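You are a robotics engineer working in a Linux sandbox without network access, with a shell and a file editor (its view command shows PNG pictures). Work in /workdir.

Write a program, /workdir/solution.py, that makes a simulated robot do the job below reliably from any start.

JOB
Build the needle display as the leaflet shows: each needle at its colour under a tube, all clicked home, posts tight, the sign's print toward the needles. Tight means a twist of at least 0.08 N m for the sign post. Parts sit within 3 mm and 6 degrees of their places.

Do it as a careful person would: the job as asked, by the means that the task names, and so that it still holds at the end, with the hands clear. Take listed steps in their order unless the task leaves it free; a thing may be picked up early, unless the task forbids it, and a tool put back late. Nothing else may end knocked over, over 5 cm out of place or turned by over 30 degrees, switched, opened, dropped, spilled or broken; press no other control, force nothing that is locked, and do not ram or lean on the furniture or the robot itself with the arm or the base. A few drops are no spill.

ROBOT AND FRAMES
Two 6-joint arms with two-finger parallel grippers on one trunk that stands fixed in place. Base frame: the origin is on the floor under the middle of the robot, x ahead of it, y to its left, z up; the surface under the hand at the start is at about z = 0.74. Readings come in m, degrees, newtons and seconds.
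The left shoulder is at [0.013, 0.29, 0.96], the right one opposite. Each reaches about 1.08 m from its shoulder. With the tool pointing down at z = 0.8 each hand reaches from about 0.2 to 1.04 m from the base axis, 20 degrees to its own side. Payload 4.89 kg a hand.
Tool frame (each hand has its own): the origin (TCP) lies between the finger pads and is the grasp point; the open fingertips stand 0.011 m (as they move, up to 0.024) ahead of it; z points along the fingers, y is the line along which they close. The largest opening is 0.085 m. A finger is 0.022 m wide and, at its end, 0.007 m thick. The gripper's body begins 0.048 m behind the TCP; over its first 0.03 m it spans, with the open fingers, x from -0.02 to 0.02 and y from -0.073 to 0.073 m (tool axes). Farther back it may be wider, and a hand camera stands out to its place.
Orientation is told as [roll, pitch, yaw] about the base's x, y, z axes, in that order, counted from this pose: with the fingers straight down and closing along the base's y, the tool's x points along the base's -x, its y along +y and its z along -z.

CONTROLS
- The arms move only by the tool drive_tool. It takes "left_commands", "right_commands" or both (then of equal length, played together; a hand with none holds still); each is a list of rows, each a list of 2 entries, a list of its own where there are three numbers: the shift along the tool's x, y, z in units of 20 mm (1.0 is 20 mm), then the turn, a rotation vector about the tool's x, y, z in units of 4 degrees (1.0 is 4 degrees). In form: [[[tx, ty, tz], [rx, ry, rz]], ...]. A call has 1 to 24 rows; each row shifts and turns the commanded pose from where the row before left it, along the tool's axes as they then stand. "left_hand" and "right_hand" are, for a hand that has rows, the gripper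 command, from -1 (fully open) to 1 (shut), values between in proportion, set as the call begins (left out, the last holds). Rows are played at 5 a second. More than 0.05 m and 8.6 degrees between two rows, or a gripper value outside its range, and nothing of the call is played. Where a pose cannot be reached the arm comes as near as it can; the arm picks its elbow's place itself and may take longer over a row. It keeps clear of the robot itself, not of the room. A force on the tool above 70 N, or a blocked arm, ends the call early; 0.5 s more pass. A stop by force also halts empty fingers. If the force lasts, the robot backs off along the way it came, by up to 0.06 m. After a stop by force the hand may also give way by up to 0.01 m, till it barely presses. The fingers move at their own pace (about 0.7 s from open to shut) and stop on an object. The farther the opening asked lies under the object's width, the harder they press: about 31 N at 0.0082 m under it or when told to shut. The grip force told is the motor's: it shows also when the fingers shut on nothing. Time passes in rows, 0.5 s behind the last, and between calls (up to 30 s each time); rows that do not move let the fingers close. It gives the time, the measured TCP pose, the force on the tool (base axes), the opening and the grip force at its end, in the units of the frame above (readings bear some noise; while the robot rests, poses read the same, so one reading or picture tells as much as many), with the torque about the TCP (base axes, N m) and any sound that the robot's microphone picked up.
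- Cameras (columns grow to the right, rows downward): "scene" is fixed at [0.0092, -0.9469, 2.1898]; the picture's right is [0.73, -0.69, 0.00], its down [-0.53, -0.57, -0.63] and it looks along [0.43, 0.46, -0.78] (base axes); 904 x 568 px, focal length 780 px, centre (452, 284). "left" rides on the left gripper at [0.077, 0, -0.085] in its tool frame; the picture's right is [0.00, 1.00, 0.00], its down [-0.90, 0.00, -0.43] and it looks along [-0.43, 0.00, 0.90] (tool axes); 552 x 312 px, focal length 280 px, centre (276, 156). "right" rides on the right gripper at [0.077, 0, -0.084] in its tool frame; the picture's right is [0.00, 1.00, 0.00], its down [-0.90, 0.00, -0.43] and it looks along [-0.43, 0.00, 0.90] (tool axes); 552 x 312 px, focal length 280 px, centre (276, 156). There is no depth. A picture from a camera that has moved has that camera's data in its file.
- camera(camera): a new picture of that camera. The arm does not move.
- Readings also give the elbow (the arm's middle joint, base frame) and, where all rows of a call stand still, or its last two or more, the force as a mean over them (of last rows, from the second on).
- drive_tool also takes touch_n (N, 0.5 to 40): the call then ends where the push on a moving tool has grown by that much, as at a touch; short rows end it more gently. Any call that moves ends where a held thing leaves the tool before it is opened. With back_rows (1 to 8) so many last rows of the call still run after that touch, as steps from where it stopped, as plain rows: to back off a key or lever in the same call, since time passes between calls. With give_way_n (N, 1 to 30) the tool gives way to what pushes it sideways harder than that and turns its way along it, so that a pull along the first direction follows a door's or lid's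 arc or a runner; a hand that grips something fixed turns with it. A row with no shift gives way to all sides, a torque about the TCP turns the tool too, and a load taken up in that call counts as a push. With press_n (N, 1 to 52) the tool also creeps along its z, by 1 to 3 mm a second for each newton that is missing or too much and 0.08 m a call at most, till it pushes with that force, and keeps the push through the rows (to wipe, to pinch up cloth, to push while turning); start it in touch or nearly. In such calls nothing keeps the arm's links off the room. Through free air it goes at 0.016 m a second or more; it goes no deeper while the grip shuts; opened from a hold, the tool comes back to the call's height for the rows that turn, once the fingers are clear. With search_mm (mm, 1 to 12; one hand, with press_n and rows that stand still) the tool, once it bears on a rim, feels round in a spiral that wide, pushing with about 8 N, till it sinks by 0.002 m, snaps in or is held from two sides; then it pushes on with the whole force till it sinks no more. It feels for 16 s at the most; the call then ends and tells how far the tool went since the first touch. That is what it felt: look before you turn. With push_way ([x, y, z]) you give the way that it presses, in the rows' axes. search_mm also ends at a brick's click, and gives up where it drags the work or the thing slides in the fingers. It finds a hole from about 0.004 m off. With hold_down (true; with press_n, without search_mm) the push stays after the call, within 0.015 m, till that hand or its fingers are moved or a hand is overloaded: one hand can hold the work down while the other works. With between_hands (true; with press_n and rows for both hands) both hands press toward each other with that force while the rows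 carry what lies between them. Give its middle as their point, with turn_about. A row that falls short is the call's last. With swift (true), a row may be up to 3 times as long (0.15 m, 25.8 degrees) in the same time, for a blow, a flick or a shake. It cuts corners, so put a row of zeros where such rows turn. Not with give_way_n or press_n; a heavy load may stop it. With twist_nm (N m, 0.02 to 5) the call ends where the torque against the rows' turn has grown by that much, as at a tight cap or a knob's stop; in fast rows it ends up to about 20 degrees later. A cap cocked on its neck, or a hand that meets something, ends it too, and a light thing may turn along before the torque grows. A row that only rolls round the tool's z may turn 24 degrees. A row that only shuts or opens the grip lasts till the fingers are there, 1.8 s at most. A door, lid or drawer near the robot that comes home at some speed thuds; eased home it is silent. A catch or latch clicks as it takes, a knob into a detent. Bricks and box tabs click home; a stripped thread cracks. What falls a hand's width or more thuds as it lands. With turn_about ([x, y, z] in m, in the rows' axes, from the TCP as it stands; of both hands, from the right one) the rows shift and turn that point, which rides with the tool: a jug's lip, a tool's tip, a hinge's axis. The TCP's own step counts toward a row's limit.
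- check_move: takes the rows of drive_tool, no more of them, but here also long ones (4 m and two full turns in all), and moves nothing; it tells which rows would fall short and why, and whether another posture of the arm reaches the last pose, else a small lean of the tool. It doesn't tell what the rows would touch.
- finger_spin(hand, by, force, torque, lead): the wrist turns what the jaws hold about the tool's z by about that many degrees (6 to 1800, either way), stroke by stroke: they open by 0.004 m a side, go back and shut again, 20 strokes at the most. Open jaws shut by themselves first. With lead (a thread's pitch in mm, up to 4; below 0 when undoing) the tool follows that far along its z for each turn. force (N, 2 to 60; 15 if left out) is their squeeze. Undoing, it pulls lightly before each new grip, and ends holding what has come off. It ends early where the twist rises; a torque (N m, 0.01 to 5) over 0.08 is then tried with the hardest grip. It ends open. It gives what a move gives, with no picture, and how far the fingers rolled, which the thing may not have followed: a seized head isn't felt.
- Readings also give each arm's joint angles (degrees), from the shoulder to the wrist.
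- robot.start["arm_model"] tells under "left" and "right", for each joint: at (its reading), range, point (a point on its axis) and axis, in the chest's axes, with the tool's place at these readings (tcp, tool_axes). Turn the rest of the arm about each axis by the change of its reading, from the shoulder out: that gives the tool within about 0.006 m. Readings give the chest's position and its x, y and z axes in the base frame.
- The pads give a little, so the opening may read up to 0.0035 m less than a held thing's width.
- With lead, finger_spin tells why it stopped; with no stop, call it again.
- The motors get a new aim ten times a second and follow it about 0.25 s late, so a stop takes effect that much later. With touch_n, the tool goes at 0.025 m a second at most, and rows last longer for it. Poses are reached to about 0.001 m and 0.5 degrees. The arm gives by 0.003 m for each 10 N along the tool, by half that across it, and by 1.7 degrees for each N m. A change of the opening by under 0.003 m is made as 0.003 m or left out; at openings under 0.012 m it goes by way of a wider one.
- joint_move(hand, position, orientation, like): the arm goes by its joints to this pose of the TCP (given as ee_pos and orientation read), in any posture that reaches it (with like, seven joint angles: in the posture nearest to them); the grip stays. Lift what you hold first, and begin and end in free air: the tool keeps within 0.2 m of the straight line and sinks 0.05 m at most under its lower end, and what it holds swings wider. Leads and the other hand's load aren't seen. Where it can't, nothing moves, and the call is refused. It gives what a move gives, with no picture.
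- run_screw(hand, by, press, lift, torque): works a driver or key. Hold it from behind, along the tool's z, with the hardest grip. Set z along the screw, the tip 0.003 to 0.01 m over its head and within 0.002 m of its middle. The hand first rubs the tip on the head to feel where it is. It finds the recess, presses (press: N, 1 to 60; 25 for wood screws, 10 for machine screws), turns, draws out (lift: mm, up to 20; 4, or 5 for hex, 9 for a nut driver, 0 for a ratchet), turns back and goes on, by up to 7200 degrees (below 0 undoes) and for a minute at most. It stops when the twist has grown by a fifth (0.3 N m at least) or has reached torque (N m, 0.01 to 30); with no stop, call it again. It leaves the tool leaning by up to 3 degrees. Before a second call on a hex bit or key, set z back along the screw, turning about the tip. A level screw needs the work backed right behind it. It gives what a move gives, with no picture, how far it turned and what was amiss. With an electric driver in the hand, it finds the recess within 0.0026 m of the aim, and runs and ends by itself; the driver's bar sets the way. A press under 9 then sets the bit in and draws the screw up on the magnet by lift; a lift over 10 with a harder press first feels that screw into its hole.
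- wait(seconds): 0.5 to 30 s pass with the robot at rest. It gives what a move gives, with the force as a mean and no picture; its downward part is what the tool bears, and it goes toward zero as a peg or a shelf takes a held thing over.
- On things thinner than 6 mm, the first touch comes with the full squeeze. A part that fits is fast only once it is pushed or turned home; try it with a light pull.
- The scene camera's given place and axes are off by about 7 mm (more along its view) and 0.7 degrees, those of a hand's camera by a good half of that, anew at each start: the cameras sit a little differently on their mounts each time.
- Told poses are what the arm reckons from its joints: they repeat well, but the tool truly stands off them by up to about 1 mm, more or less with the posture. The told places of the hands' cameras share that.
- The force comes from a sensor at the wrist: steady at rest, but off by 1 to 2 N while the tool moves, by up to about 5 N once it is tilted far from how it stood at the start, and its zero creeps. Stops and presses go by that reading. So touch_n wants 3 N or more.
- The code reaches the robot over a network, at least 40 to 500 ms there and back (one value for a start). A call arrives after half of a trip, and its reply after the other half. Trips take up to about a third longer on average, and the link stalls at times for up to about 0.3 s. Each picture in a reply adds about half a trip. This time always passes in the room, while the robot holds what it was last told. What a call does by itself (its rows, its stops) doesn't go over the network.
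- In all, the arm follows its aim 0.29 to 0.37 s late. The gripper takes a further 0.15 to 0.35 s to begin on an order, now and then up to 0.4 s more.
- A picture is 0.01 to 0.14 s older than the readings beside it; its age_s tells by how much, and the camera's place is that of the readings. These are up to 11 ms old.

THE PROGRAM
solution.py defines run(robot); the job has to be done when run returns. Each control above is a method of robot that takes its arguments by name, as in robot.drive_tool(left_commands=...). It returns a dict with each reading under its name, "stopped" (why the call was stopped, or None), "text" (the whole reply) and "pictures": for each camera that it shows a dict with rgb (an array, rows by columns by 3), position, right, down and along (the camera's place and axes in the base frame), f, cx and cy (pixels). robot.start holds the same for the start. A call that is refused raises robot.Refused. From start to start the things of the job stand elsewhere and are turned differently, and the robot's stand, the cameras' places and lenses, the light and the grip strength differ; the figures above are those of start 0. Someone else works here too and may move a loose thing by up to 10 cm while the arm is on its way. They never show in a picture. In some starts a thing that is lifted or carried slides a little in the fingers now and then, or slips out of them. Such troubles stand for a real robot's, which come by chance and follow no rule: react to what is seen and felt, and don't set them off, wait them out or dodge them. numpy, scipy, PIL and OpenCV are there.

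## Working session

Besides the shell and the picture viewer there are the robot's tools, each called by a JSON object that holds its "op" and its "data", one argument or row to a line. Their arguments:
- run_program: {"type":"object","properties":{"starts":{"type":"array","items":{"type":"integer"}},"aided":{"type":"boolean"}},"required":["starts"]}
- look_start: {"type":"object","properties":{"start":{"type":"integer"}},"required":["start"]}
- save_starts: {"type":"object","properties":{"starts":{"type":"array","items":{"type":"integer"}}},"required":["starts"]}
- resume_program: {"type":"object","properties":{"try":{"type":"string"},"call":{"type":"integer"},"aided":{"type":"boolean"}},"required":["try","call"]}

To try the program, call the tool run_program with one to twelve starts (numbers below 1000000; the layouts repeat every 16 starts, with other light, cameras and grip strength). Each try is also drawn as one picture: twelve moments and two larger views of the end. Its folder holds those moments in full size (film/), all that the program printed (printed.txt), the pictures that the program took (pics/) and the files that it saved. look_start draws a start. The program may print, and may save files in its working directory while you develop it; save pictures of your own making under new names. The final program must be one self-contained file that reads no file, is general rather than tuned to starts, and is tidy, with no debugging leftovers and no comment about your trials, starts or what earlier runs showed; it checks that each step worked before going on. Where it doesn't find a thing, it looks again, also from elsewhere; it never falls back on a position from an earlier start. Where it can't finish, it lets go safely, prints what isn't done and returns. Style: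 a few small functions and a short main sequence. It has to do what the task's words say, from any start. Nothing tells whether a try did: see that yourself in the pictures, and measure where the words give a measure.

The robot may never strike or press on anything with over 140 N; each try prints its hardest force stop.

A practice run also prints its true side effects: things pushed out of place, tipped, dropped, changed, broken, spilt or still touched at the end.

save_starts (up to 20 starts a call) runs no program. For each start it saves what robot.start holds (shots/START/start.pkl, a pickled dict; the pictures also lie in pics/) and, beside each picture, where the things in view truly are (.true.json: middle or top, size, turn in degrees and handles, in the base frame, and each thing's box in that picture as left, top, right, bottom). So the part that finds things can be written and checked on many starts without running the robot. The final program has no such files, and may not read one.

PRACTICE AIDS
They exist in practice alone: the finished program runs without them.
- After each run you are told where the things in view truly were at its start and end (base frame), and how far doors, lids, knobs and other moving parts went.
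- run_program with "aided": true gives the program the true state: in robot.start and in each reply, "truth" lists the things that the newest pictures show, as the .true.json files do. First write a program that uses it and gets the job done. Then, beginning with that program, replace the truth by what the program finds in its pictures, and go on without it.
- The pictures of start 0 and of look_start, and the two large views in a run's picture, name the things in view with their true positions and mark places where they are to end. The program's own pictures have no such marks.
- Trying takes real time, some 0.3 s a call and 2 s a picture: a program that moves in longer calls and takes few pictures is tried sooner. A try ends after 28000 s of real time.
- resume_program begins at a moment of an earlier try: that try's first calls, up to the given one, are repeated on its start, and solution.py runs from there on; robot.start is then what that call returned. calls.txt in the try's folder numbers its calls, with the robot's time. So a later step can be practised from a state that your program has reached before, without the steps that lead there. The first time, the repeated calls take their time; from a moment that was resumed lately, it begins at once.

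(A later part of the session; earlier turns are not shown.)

```bash
cd /workdir && ls && wc -l src/*.py
```

```text
body.py
brief.py
build.sh
edlib.py
exp
f1.py
f2.py
f3.py
geo.py
lib0.py
lk.py
mont.py
ns
off.py
old
ortho.py
p1.py
p2.py
p3.py
par.sh
pd.py
pics
runs
sh.py
shots
solution.py
src
src_015
src_016
src_018
src_ok014
start0
sv
t1.py
t10.py
t11.py
t12.py
t13.py
t14.py
t15.py
t16.py
t17.py
t18.py
t2.py
t3.py
t4.py
t5.py
t6.py
t7.py
t8.py
t9.py
v1.py
v10.py
v11.py
v12.py
v13.py
v14.py
v15.py
v16.py
v17.py
v18.py
v19.py
v2.py
v20.py
v3.py
v4.py
v5.py
v6.py
v7.py
v8.py
v9.py
view
wb.py
   89 src/a_core.py
  101 src/b_arm.py
  124 src/c_shapes.py
  164 src/d_view.py
  105 src/e_base.py
  212 src/f_find.py
  175 src/g_bench.py
  180 src/h_pick.py
  317 src/i_job.py
 1467 total
```

```bash
cd /workdir && cat src/a_core.py src/b_arm.py src/c_shapes.py
```

```text
"""Builds the needle display: needles, cover tubes, sign posts and the sign, in the leaflet's order."""
import collections
import itertools
import re

import cv2
import numpy as np
from scipy import ndimage
from scipy.optimize import least_squares
from scipy.spatial.transform import Rotation

# Lengths are in metres, angles in degrees, forces in newtons.
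TABLE = 0.74
UP = np.array([0.0, 0.0, 1.0])
DOWN = np.diag([-1.0, 1.0, -1.0, 1.0])      # the tool's pose with the fingers straight down


class Trouble(Exception):
    """A step did not work out."""


# ---------------------------------------------------------------- poses

def unit(v):
    return v / np.linalg.norm(v, axis=-1, keepdims=True)


def grid(*values):
    return np.array(list(itertools.product(*values)))


def shift(*offset):
    pose = np.eye(4)
    pose[:3, 3] = np.ravel(offset)
    return pose


def turn(axes, angles):
    pose = np.eye(4)
    pose[:3, :3] = Rotation.from_euler(axes, angles, degrees=True).as_matrix()
    return pose


def spin(vector):
    pose = np.eye(4)
    pose[:3, :3] = Rotation.from_rotvec(vector).as_matrix()
    return pose


def along(foot, axis):
    """A frame at foot whose z is axis and whose y is level."""
    x, y, z = unit(np.asarray(axis, float))
    return shift(foot) @ turn('yz', [np.degrees(np.arccos(np.clip(z, -1, 1))), np.degrees(np.arctan2(y, x))])


def apply(pose, points):
    return np.asarray(points) @ pose[:3, :3].T + pose[:3, 3]


def raised(pose, height):
    return shift(0, 0, height) @ pose


def backed(tool, distance):
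    """A tool pose drawn up so that the pads stay in their planes."""
    return shift(distance * unit(UP - tool[2, 1] * tool[:3, 1])) @ tool


def inverse(pose):
    return np.linalg.inv(pose)


def apart(a, b):
    """The distance and the angle between two poses."""
    angle = Rotation.from_matrix(a[:3, :3].T @ b[:3, :3]).magnitude()
    return np.linalg.norm(a[:3, 3] - b[:3, 3]), np.degrees(angle)


def near(a, b, distance, angle):
    return np.all(np.less(apart(a, b), (distance, angle)))


def line(a, b, step=0.04, step_angle=8.0):
    """Evenly spaced poses from a (left out) to b."""
    distance, angle = apart(a, b)
    count = max(1, int(np.ceil(max(distance / step, angle / step_angle))))
    vector = Rotation.from_matrix(a[:3, :3].T @ b[:3, :3]).as_rotvec()
    return [shift((b - a)[:3, 3] * t) @ a @ spin(vector * t) for t in np.arange(1, count + 1) / count]


# ---------------------------------------------------------------- the arms

SHOULDER = np.array([0.06, -0.42, 0.96])    # of the right arm; the left arm is its mirror image
UPPER_ARM, FOREARM, SIDE_STEP, WRIST, HAND = 0.425, 0.392, 0.134, 0.1, 0.242
JOINT_LOW = np.array([-100, -60, 16, -55, 22, -170])
JOINT_HIGH = np.array([100, 105, 155, 200, 158, 170])
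FULL_OPENING = 0.0852
YIELD = 0.0006                              # how far the tool gives to a newton


def as_rows(poses):
    """The rows of drive_tool that lead from the first of these poses through the others."""
    steps = [inverse(a) @ b for a, b in zip(poses, poses[1:])]
    return [[list(step[:3, 3] / 0.02), list(Rotation.from_matrix(step[:3, :3]).as_rotvec(degrees=True) / 4)]
            for step in steps]


class Arm:
    """One arm with its gripper and its hand camera."""

    def __init__(self, robot, side):
        self.robot, self.side = robot, side
        self.mirror = np.diag([1.0, 1.0 if side == 'right' else -1.0, 1.0, 1.0])
        self.camera_error, self.grey = np.zeros(6), None
        self.held = None            # the part in the fingers, with its pose in the tool's frame
        self.source = None          # the pose in which that part was found
        self.clicked = False        # whether the last thing heard was a part clicking home
        self.read(robot.start)

    def read(self, reply):
        self.pose = shift(reply[self.side + '_ee_pos']) @ turn('xyz', reply[self.side + '_orientation']) @ DOWN
        self.angles = np.delete(reply[self.side + '_joint angles'], 2)
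        self.opening = reply[self.side + '_finger_gap']
        self.force = np.array(reply[self.side + '_wrist_force'])

    def joints(self, pose, slack=0):
        """The joint angles for a tool pose, elbow up; None where it is out of comfortable reach."""
        x, _, z, tcp = (self.mirror @ pose)[:3].T
        centre = tcp - HAND * z - SHOULDER
        pan = np.arctan2(centre[1], centre[0]) - np.arcsin(min(1.0, SIDE_STEP / np.hypot(*centre[:2])))
        out, across = np.array([np.cos(pan), np.sin(pan), 0]), np.array([-np.sin(pan), np.cos(pan), 0])
        link = unit(np.cross(z, across))
        radius, height = (centre - WRIST * link) @ out, centre[2] - WRIST * link[2]
        bend = np.arccos(np.clip((radius ** 2 + height ** 2 - UPPER_ARM ** 2 - FOREARM ** 2)
                                 / (2 * UPPER_ARM * FOREARM), -1, 1))
        lift = np.arctan2(radius, height) - np.arctan2(FOREARM * np.sin(bend), UPPER_ARM + FOREARM * np.cos(bend))
        angles = np.degrees([pan, lift, bend, lift + bend + np.arctan2(link[2], link @ out),
                             np.arccos(z @ across), np.arctan2(np.cross(x, link) @ z, -link @ x)])
        return angles if np.all((JOINT_LOW - slack < angles) & (angles < JOINT_HIGH + slack)) else None

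    def skeleton(self, angles):
        """The tool pose and the chain of points from the elbow to the wrist for these joint angles."""
        pan, lift, bend, pitch, swing, roll = angles
        frames = [shift(SHOULDER) @ turn('yz', [lift, pan]) @ shift(0, 0, UPPER_ARM)]
        frames.append(frames[-1] @ turn('y', bend) @ shift(0, 0, FOREARM))
        frames.append(frames[-1] @ turn('y', -pitch) @ shift(0, SIDE_STEP, 0))
        frames.append(frames[-1] @ shift(WRIST, 0, 0))
        tool = frames[-1] @ turn('x', 90 - swing) @ DOWN @ turn('z', roll) @ shift(0, 0, HAND)
        return self.mirror @ tool @ self.mirror, np.array([(self.mirror @ f)[:3, 3] for f in frames])

    def drive(self, poses, opening=None, **options):
        """Plays a path of tool poses; tells if it was stopped on the way."""
        if opening is not None:
            options[self.side + '_hand'] = float(np.clip(1 - 2 * opening / FULL_OPENING, -1, 1))
        for first in range(0, len(poses), 24):
            rows = as_rows([self.pose] + poses[first:first + 24])
            reply = self.robot.drive_tool(**{self.side + '_commands': rows}, **options)
            self.read(reply)
            for sound in re.findall('snap|pop', reply['text']):
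                self.clicked = sound == 'snap'
            if self.held and self.opening < 0.0012:
                self.held = None
                raise Trouble('a part slipped out of the fingers')
            if reply['stopped']:
                return True
        return False

    def move(self, pose, step=0.04, **options):
        return self.drive(line(self.pose, pose, step), **options)

    def settle(self, pose):
        """Moves to a pose and corrects what the joints fall short."""
        for _ in range(4):
            self.move(pose, 0.015)
            if near(self.pose, pose, 0.0005, 0.4):
                break
        if not near(self.pose, pose, 0.003, 2):
            raise Trouble('the arm does not get to its place')

    def relax(self, unloaded):
        """Gives way until the wrist feels about what it felt in free air."""
        for _ in range(3):
            if np.linalg.norm(self.force - unloaded) > 4:
                self.move(shift(0.8 * YIELD * (self.force - unloaded)) @ self.pose)

    def grip(self, opening):
        self.drive([self.pose], opening)

    def look(self):
        return View(self.robot.camera(camera=self.side)['pictures'][self.side], self)


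# ---------------------------------------------------------------- shapes

def rim(bottom, top, *half):
    """Points along a prism's edges, each with its stretch of edge and the normals of its two faces."""
    if len(half) == 1:
        angles = np.linspace(0, 2 * np.pi, 16, endpoint=False)
        ring = 1.01 * half[0] * np.stack([np.cos(angles), np.sin(angles), 0 * angles], 1)
    else:
        ring = np.array([[1, -1, 0], [1, 1, 0], [-1, 1, 0], [-1, -1, 0]]) * [*half, 0]
    faces, rows = unit(np.cross(np.roll(ring, -1, 0) - ring, UP)), []
    spacing = max(0.005, max(half) / 20)
    for corner, following, face, before in zip(ring, np.roll(ring, -1, 0), faces, np.roll(faces, 1, 0)):
        for a, b, other in ((corner + bottom * UP, corner + top * UP, before),
                            (corner + bottom * UP, following + bottom * UP, -UP),
                            (corner + top * UP, following + top * UP, UP)):
            count = int(np.ceil(np.linalg.norm(b - a) / spacing))
            rows += [[a + (b - a) * (i + 0.5) / count, (b - a) / count, face, other] for i in range(count)]
    return np.array(rows).transpose(1, 0, 2)


class Shape:
    """Prisms stacked along z, each (paint, bottom, top, radius) or (paint, bottom, top, half x, half y).

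    The first is the one that is easiest to see; its middle is the shape's anchor.
    """

    def __init__(self, *pieces):
        self.pieces = pieces
        self.paint, bottom, top, *half = pieces[0]
        self.anchor, self.half_length, self.radius = (bottom + top) / 2, (top - bottom) / 2, min(half)
        self.length = max(top for _, _, top, *_ in pieces)
        rims = [(paint, rim(*size)) for paint, *size in pieces]
        self.rims = [(paint, edges[:, self.distance(1.001 * edges[0]) > -1e-5]) for paint, edges in rims]
        self.points = np.concatenate([edges[0] for _, edges in self.rims])

    def distance(self, points):
        """How far points, given in the shape's frame, are from it; negative inside."""
        nearest = np.inf
        for _, bottom, top, *half in self.pieces:
            flat = np.hypot(points[..., :1], points[..., 1:2]) if len(half) == 1 else np.abs(points[..., :2])
            gaps = np.concatenate([flat - half, np.abs(points[..., 2:] - (bottom + top) / 2) - (top - bottom) / 2], -1)
            nearest = np.minimum(nearest, np.linalg.norm(np.maximum(gaps, 0), axis=-1) + np.minimum(gaps.max(-1), 0))
        return nearest


COLOURS = ['white', 'pink', 'yellow', 'green', 'blue', 'purple', 'orange']
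SHAPES = {colour: Shape((colour, 0, 0.023, 0.006), ('shaft', 0.026, 0.054, 0.0014)) for colour in COLOURS}
SHAPES['tube'] = Shape(('red', 0.0655, 0.075, 0.0122), ('glass', 0, 0.0655, 0.011))
SHAPES['post'] = Shape(('steel', 0.01, 0.104, 0.008), (None, 0, 0.12, 0.003))
SHAPES['lying post'] = Shape(('sheen', 0.01, 0.104, 0.008), (None, 0, 0.12, 0.003))
SHAPES['sign'] = Shape(('red', 0, 0.034, 0.01, 0.172))
SHAPES['rack'] = Shape(('board', 0, 0.012, 0.09, 0.05))
SHAPES['post board'] = Shape(('board', 0, 0.012, 0.055, 0.025))
SHAPES['studs'] = Shape((None, 0, 0.019, 0.078, 0.038))
SHAPES['peg'] = Shape((None, 0, 0.006, 0.002))
SHAPES['leaflet'] = Shape((None, 0, 0.3, 0.02, 0.215))
LEAST_SCORE = {'board': 0.25, 'tube': 0.36, 'post': 0.42, 'lying post': 0.19, 'sign': 0.42,
               **dict.fromkeys(COLOURS, 0.2)}


class Thing:
    """Something on the table; a needle's kind is its colour."""

    def __init__(self, kind, pose, shape=None, score=0.0):
        self.kind, self.pose, self.score = kind, pose, score
        self.look = 'lying post' if kind == 'post' and not self.standing else kind
        self.shape = shape or SHAPES[self.look]

    @property
    def anchor(self):
        return apply(self.pose, self.shape.anchor * UP)

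    @property
    def standing(self):
        return self.pose[2, 2] > 0.95

    @property
    def on_table(self):
        return self.outline[:, 2].max() < TABLE + 2 * self.shape.radius + 0.003

    @property
    def spins(self):
        """The turns about its own z that make no difference to its seat."""
        return [0] if self.kind == 'sign' else range(0, 360, 15)

    @property
    def outline(self):
        return apply(self.pose, self.shape.points)

    @property
    def clarity(self):
        """How clearly it was seen; over 1 it counts as found."""
        return self.score / LEAST_SCORE[self.look]

    def distance(self, points):
        return self.shape.distance((points - self.pose[:3, 3]) @ self.pose[:3, :3])


def tip_reach(opening):
    """How far the fingertips stand ahead of the TCP."""
    return np.sqrt(0.057 ** 2 - (opening / 2 - 0.005) ** 2) - 0.034


def finger_points(opening):
    """Points on the surface of the finger on the tool's +y side."""
    profile = np.array([[0, -0.038], [0, 0], [0.007, 0], [0.0135, -0.006], [0.0135, -0.028], [0.03, -0.047]])
    profile = profile + [opening / 2, tip_reach(opening)]
    return np.array([[x, *(a + (b - a) * t)] for a, b in zip(profile, profile[1:])
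                     for t in np.linspace(0, 1, int(np.linalg.norm(b - a) / 0.006) + 2)[1:]
                     for x in np.linspace(-0.011, 0.011, 4)])


def hand_spheres(opening):
    """Spheres (x, y, z, radius) in the tool's frame that together cover the gripper and its camera."""
    knuckle = [opening / 2 + 0.021, tip_reach(opening) - 0.055]
    side = [[*point, 0] for point in finger_points(opening)]
    side += [[x, y, z, 0.012] for y, z in np.linspace(knuckle, [0.058, -0.075], 5) for x in (-0.007, 0.007)]
    side += [[0, 0.025, -0.072, 0.024]]
    middle = [[0, 0, -0.072, 0.024], [0.081, 0, -0.1, 0.024], [0.05, 0, -0.11, 0.02],
              [-0.043, 0, -0.095, 0.024], [-0.043, 0, -0.115, 0.024]]
    middle += [[0, 0, z, 0.044] for z in np.arange(-0.11, -0.26, -0.03)]
    return np.concatenate([side, np.array(side) * [1, -1, 1, 1], middle])
```

```bash
cd /workdir && cat src/d_view.py src/e_base.py
```

```text
# ---------------------------------------------------------------- pictures

# A tint is (red - green, blue - green, lightness) in logarithms, counted from the table's grey.
PAINTS = {'pink': (0.52, 0.25), 'yellow': (0.17, -1.3), 'green': (-0.86, -0.53), 'blue': (-0.69, 0.61),
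          'purple': (0.49, 0.82), 'orange': (0.67, -0.82), 'red': (1.1, 0.08), 'board': (-0.24, 0.36),
          'glass': (-0.09, 0.035), 'steel': (-0.02, 0.07, -0.3), 'white': (0.03, 0, 0.38)}
SHEEN = (0.01, 0.06, -0.01)     # of a lying post, with the lightness counted at 7 in 100


def likeness(tints, tint):
    """About 1 for this tint, 0 for the table, and less for what differs even more."""
    tint = np.float32(tint)
    return 1 - np.log2(1 + np.linalg.norm(tints[..., :len(tint)] - tint, axis=-1) / np.linalg.norm(tint))


def median(image, size):
    """An image with values of about -3 to 1, without the details of under half this size."""
    levels = np.uint8(np.nan_to_num(60 * image + 190).clip(0, 255))
    return (cv2.medianBlur(levels, size) - np.float32(190)) / 60 + 0 * image


def paint_map(tints, paint):
    """A paint's likeness all over a picture. A needle's shaft shows as a thin line, dark or bright."""
    if paint == 'shaft':
        return np.minimum(2 * np.abs(tints[..., 2] - median(tints[..., 2], 15)), 1)
    if paint == 'sheen':
        return (3 * median(likeness(tints * [1, 1, 0.07], SHEEN), 7) - 0.3).clip(0, 1)
    return likeness(tints, PAINTS[paint])


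class View:
    """A picture with its camera's geometry, corrected by what the arm has learnt about its camera."""

    def __init__(self, picture, arm):
        self.rgb = picture['rgb'].astype(np.float32)
        if arm.grey is None:
            pixels = self.rgb.reshape(-1, 3)
            arm.grey = np.median(pixels[np.argsort(pixels.sum(1))[len(pixels) * 6 // 10:-len(pixels) // 8]], 0)
        self.rgb /= arm.grey
        red, green, blue = np.log(cv2.GaussianBlur(self.rgb, (0, 0), 0.7) + 0.04).transpose(2, 0, 1)
        self.tint = np.stack([red - green, blue - green, (red + green + blue) / 3], -1)
        table = (np.abs(self.tint) < [0.06, 0.06, 0.4]).all(-1)
        self.tint -= np.median(self.tint[table], 0) if table.mean() > 0.1 else 0
        self.focal, self.middle = picture['f'], np.array([picture['cx'], picture['cy']])
        self.told = shift(picture['position'])
        self.told[:3, :3] = Rotation.from_matrix(
            np.stack([picture['right'], picture['down'], picture['along']], 1)).as_matrix()
        self.correct(arm.camera_error)
        finger = np.concatenate([finger_points(arm.opening), [[0.02, 0.07, -0.055], [0.02, 0.01, -0.055]]])
        for side in (1, -1):
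            self.hide(apply(arm.pose, finger * [1, side, 1]), 10)

    def hide(self, points, border):
        """Blanks the part of the picture that these points span."""
        outline, hidden = cv2.convexHull(np.int32(self.pixels(points))), np.zeros(self.rgb.shape[:2], np.uint8)
        cv2.polylines(cv2.fillPoly(hidden, [outline], 1), [outline], True, 1, border)
        self.tint[hidden > 0], self.maps = np.nan, {}

    def correct(self, error):
        self.pose = self.told @ shift(error[:3]) @ spin(error[3:])
        self.eye = self.pose[:3, 3]

    def pixels(self, points):
        local = (np.asarray(points) - self.eye) @ self.pose[:3, :3]
        return local[..., :2] / np.maximum(local[..., 2:], 1e-3) * self.focal + self.middle

    def at_height(self, pixels, z):
        rays = (np.asarray(pixels, float) - self.middle) / self.focal @ self.pose[:3, :2].T + self.pose[:3, 2]
        return self.eye + rays * (z - self.eye[2]) / np.minimum(rays[..., 2:], -1e-3)

    def sample(self, image, points):
        """The image's values where these points show; nan outside it."""
        pixels = self.pixels(points)
        return ndimage.map_coordinates(image, [pixels[..., 1], pixels[..., 0]], order=1, cval=np.nan)

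    def shows(self, points):
        return np.isfinite(self.sample(self.tint[..., 0], np.atleast_2d(points)))

    def likeness(self, paint):
        if paint not in self.maps:
            self.maps = dict(list(self.maps.items())[-2:])
            self.maps[paint] = paint_map(self.tint, paint)
        return self.maps[paint]


def contrast(view, paint, edges, poses, inside, outside):
    """For each pose, the summed contrast across a prism's outline, and the length of outline in view."""
    points, stretch, face, other = edges
    eyes = np.einsum('nji,nj->ni', poses[:, :3, :3], view.eye - poses[:, :3, 3])
    facing = [(points * normal).sum(1) - eyes @ normal.T for normal in (face, other)]
    pose, edge = np.nonzero(facing[0] * facing[1] < 0)
    rays = points[edge] - eyes[pose]
    outward, pixel = np.cross(stretch[edge], rays), np.linalg.norm(rays, axis=1, keepdims=True) / view.focal
    length = np.linalg.norm(outward, axis=1) / pixel[:, 0] ** 2 / view.focal
    outward = unit(outward * np.sign((outward * (face + other)[edge]).sum(1, keepdims=True)))
    steps = np.array([-np.maximum(inside, 1.4 * pixel), np.maximum(outside, 1.4 * pixel)]) * outward
    inner, outer = view.sample(view.likeness(paint),
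                               (poses[pose, :3, :3] @ (rays + steps)[..., None])[..., 0] + view.eye)
    value = np.tanh(2 * (inner - outer))
    seen = np.isfinite(value)
    return [np.bincount(pose[seen], w[seen], len(poses)) for w in (value * length, length)]


def scores(shape, poses, views, slack=0.0):
    """How well the shape shows in the views within slack of each of these poses: 0 not at all, 1 perfectly."""
    poses, parts = np.asarray(poses), []
    for (paint, edges), (_, _, _, *half) in zip(shape.rims, shape.pieces):
        if paint:
            total, length = sum((contrast(view, paint, edges, poses, min(slack, *half), slack) for view in views),
                                np.zeros((2, len(poses))))
            parts.append(total / (length + 20))
    sunk = TABLE - 0.0015 - (poses[:, 2, :3] @ shape.points.T).min(1) - poses[:, 2, 3]
    return np.mean(parts, 0) - 30 * sunk.clip(0)


def refine(thing, views, spread, rounds=14):
    """Fits a thing's pose to the views, searching about spread (x, y, z, three turns) far; gives its score."""
    random, scatter = np.random.default_rng(0), np.eye(6)
    for level in range(rounds):
        steps = random.multivariate_normal(np.zeros(6), scatter, 16)
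        steps = np.concatenate([steps, -steps])
        fits = scores(thing.shape, nudged(thing, steps * spread), views, 1.5 * spread[0] * 0.8 ** level)
        best = steps[np.argsort(fits)[-7:]]
        thing.pose = nudged(thing, best.mean(0, keepdims=True) * spread)[0]
        scatter = 0.55 * scatter + 0.35 * best.T @ best / len(best)
    thing.score = scores(thing.shape, [thing.pose], views)[0]
    return thing.score


def nudged(thing, steps):
    """The thing's poses after small shifts, and turns about its anchor."""
    poses, turns = np.tile(thing.pose, (len(steps), 1, 1)), Rotation.from_rotvec(steps[:, 3:], True).as_matrix()
    poses[:, :3, :3] = turns @ thing.pose[:3, :3]
    poses[:, :3, 3] = thing.anchor + steps[:, :3] + turns @ (thing.pose[:3, 3] - thing.anchor)
    return poses


def gap_to(things, points):
    return np.min([np.full(points.shape[:-1], np.inf)] + [thing.distance(points) for thing in things], 0)


def spots(views, paint, radius, decoys):
    """The places where several views show a patch of this paint that is not on a decoy, the clearest first."""
    patches, found = [], []
    for view in views:
        size = 0.6 * radius * view.focal / (view.eye[2] - TABLE)
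        image = np.nan_to_num(view.likeness(paint)).clip(-0.5, 1)
        patch = cv2.GaussianBlur(image, (0, 0), size) - cv2.GaussianBlur(image, (0, 0), 2.5 * size)
        patches.append(patch + 0 * view.tint[..., 0])
    for view, patch in zip(views, patches):
        peaks = np.argwhere((patch > 0.06) & (patch == ndimage.maximum_filter(np.nan_to_num(patch), 7)))
        peaks = peaks[np.argsort(-patch[tuple(peaks.T)])]
        rays = view.at_height(peaks[:, None, ::-1], TABLE + np.arange(0.004, 0.25, 0.002)[:, None])
        rays = rays[gap_to(decoys, rays).min(1) > 0.002][:40, :48]
        values = np.array([other.sample(image, rays) for other, image in zip(views, patches)])
        strengths = (np.nansum(values, 0) - np.nan_to_num(values).max(0)) / np.isfinite(values).sum(0).clip(2)
        found += [(strength.max(), ray[strength.argmax()]) for strength, ray in zip(strengths, rays)]
    places = np.zeros((0, 3))
    for strength, point in sorted(found, key=lambda spot: -spot[0]):
        if strength > 0.03 and np.all(np.linalg.norm(places - point, axis=1) > 1.3 * radius):
            places = np.vstack([places, point])
    return places


# ---------------------------------------------------------------- the base

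# The base's frame lies on its top, in the middle of the row of labels; x points to the collars.
BASE_TOP = TABLE + 0.025
LABELS = {colour: np.array([0.0, 0.042 * (3 - i), 0.0]) for i, colour in enumerate(COLOURS)}
LABEL_HALF = np.array([0.017, 0.007])
LABEL_CORNERS = grid((-0.008, 0.008), (-0.018, 0.018), [0])
COLLAR_X, HOLE_X, HOLE_Y = 0.023, 0.0645, 0.158
SHAPES['base'] = Shape((None, -0.025, 0, 0.046, 0.175))
SHAPES['collar'] = Shape((None, 0, 0.007, 0.0098), (None, 0.007, 0.016, 0.0021))
COLLARS = {colour: shift(LABELS[colour] + [COLLAR_X, 0, 0]) for colour in COLOURS}

# The kind and the pose on the base of each part, in the order in which they go on.
SEATS = {**{colour + ' needle': (colour, COLLARS[colour] @ shift(0, 0, 0.007)) for colour in COLOURS[::-1]},
         **{colour + ' tube': ('tube', COLLARS[colour]) for colour in COLOURS},
         'left post': ('post', shift(HOLE_X, HOLE_Y, -0.006)), 'right post': ('post', shift(HOLE_X, -HOLE_Y, -0.006)),
         'sign': ('sign', shift(HOLE_X, 0, 0.094))}


def label_middle(view, middle, angle, colour):
    """The pixel of a label's middle, from the places of its four edges."""
    axes = turn('z', angle)[:3, :2].T
    channel, steps = view.rgb[..., colour.argmax()], np.linspace(0.003, -0.003, 25)
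    for k in (0, 1):
        edges = []
        for sign in (1, -1):
            points = (middle + sign * (LABEL_HALF[k] + steps)[:, None, None] * axes[k]
                      + np.linspace(-0.75, 0.75, 21)[:, None] * LABEL_HALF[1 - k] * axes[1 - k])
            profile = view.sample(channel, points).mean(1)
            profile -= (colour.max() + profile[:4].mean()) / 2
            i = np.argmax(profile > 0)
            if i == 0:
                return None
            edges.append(np.interp(0, profile[i - 1:i + 1], steps[i - 1:i + 1]))
        middle = middle + axes[k] * (edges[0] - edges[1]) / 2
    return view.pixels(middle)


def label_candidates(view):
    """The colours and middle pixels of all patches that have a label's size."""
    vivid, found = 2 * view.rgb.max(2) - view.rgb.min(2), []
    for level in (1.15, 0.95, 0.75, 1.35, 0.6):
        for outline in cv2.findContours(np.uint8(vivid > level), cv2.RETR_LIST, cv2.CHAIN_APPROX_NONE)[0]:
            if len(outline) < 30:
                continue
            flat = np.float32(view.at_height(outline[:, 0], BASE_TOP)[:, :2] * 1000)
            (x, y), (long, short), angle = cv2.minAreaRect(flat)
            if long < short:
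                long, short, angle = short, long, angle + 90
            if 30 < long < 38 and 11 < short < 17 and cv2.contourArea(flat) > 0.78 * long * short:
                inside = cv2.fillPoly(np.zeros(vivid.shape, np.uint8), [outline], 1) > 0
                tint = np.median(view.tint[inside], 0)[:2]
                if np.isnan(tint).any():
                    continue
                colour = max(COLOURS, key=lambda name: 0.15 if name == 'white' else tint @ unit(PAINTS[name]))
                pixel = label_middle(view, np.array([x / 1000, y / 1000, BASE_TOP]), angle,
                                     np.median(view.rgb[inside], 0))
                if pixel is not None and all(np.linalg.norm(pixel - other) > 5 for _, other in found):
                    found.append((colour, pixel))
    return found


def rough_base(view, labels):
    """The base's frame from two or more labels of one view."""
    names = sorted(labels, key=COLOURS.index)
    places = view.at_height([labels[name] for name in names], BASE_TOP)
    x, y, _ = places[0] - places[-1]
    heading = turn('z', np.degrees(np.arctan2(-x, y)))
    return shift(np.mean(places - apply(heading, [LABELS[name] for name in names]), 0)) @ heading


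def labels_in_place(view, candidates, base, within):
    return {colour: pixel for colour, pixel in candidates
            if np.linalg.norm(view.at_height(pixel, BASE_TOP) - apply(base, LABELS[colour])) < within}


def find_labels(view):
    """The pixels of the base's labels by colour: the largest set of candidates that fits the row."""
    candidates, best = label_candidates(view), {}
    for pair in map(dict, itertools.combinations(candidates, 2)):
        if len(pair) == 2:
            best = max(best, labels_in_place(view, candidates, rough_base(view, pair), 0.008), key=len)
    return best if len(best) > 2 else {}


def calibrate(views):
    """The camera's mounting error and the base's frame that explain the labels in all views."""
    sightings = [(view, labels) for view, labels in ((v, find_labels(v)) for v in views) if labels]
    if len(sightings) < 3:
        raise Trouble('the labels on the base are not in view')
    rough = rough_base(*max(sightings, key=lambda s: len(s[1])))

    def misfit(x):
        base, errors = rough @ shift(x[6:9]) @ spin(x[9] * UP), [x[:3] / 0.04, x[3:6] / 0.08, x[8:9] / 0.004]
        for view, labels in sightings:
            view.correct(x[:6])
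            errors += [view.pixels(apply(base, LABELS[name])) - pixel for name, pixel in labels.items()]
        return np.concatenate(errors)

    fit = least_squares(misfit, np.zeros(10), x_scale=0.01, loss='soft_l1', f_scale=0.4)
    if np.abs(fit.fun).mean() > 0.4:
        raise Trouble('the views of the base do not agree')
    return fit.x[:6], rough @ shift(fit.x[6:9]) @ spin(fit.x[9] * UP)
```

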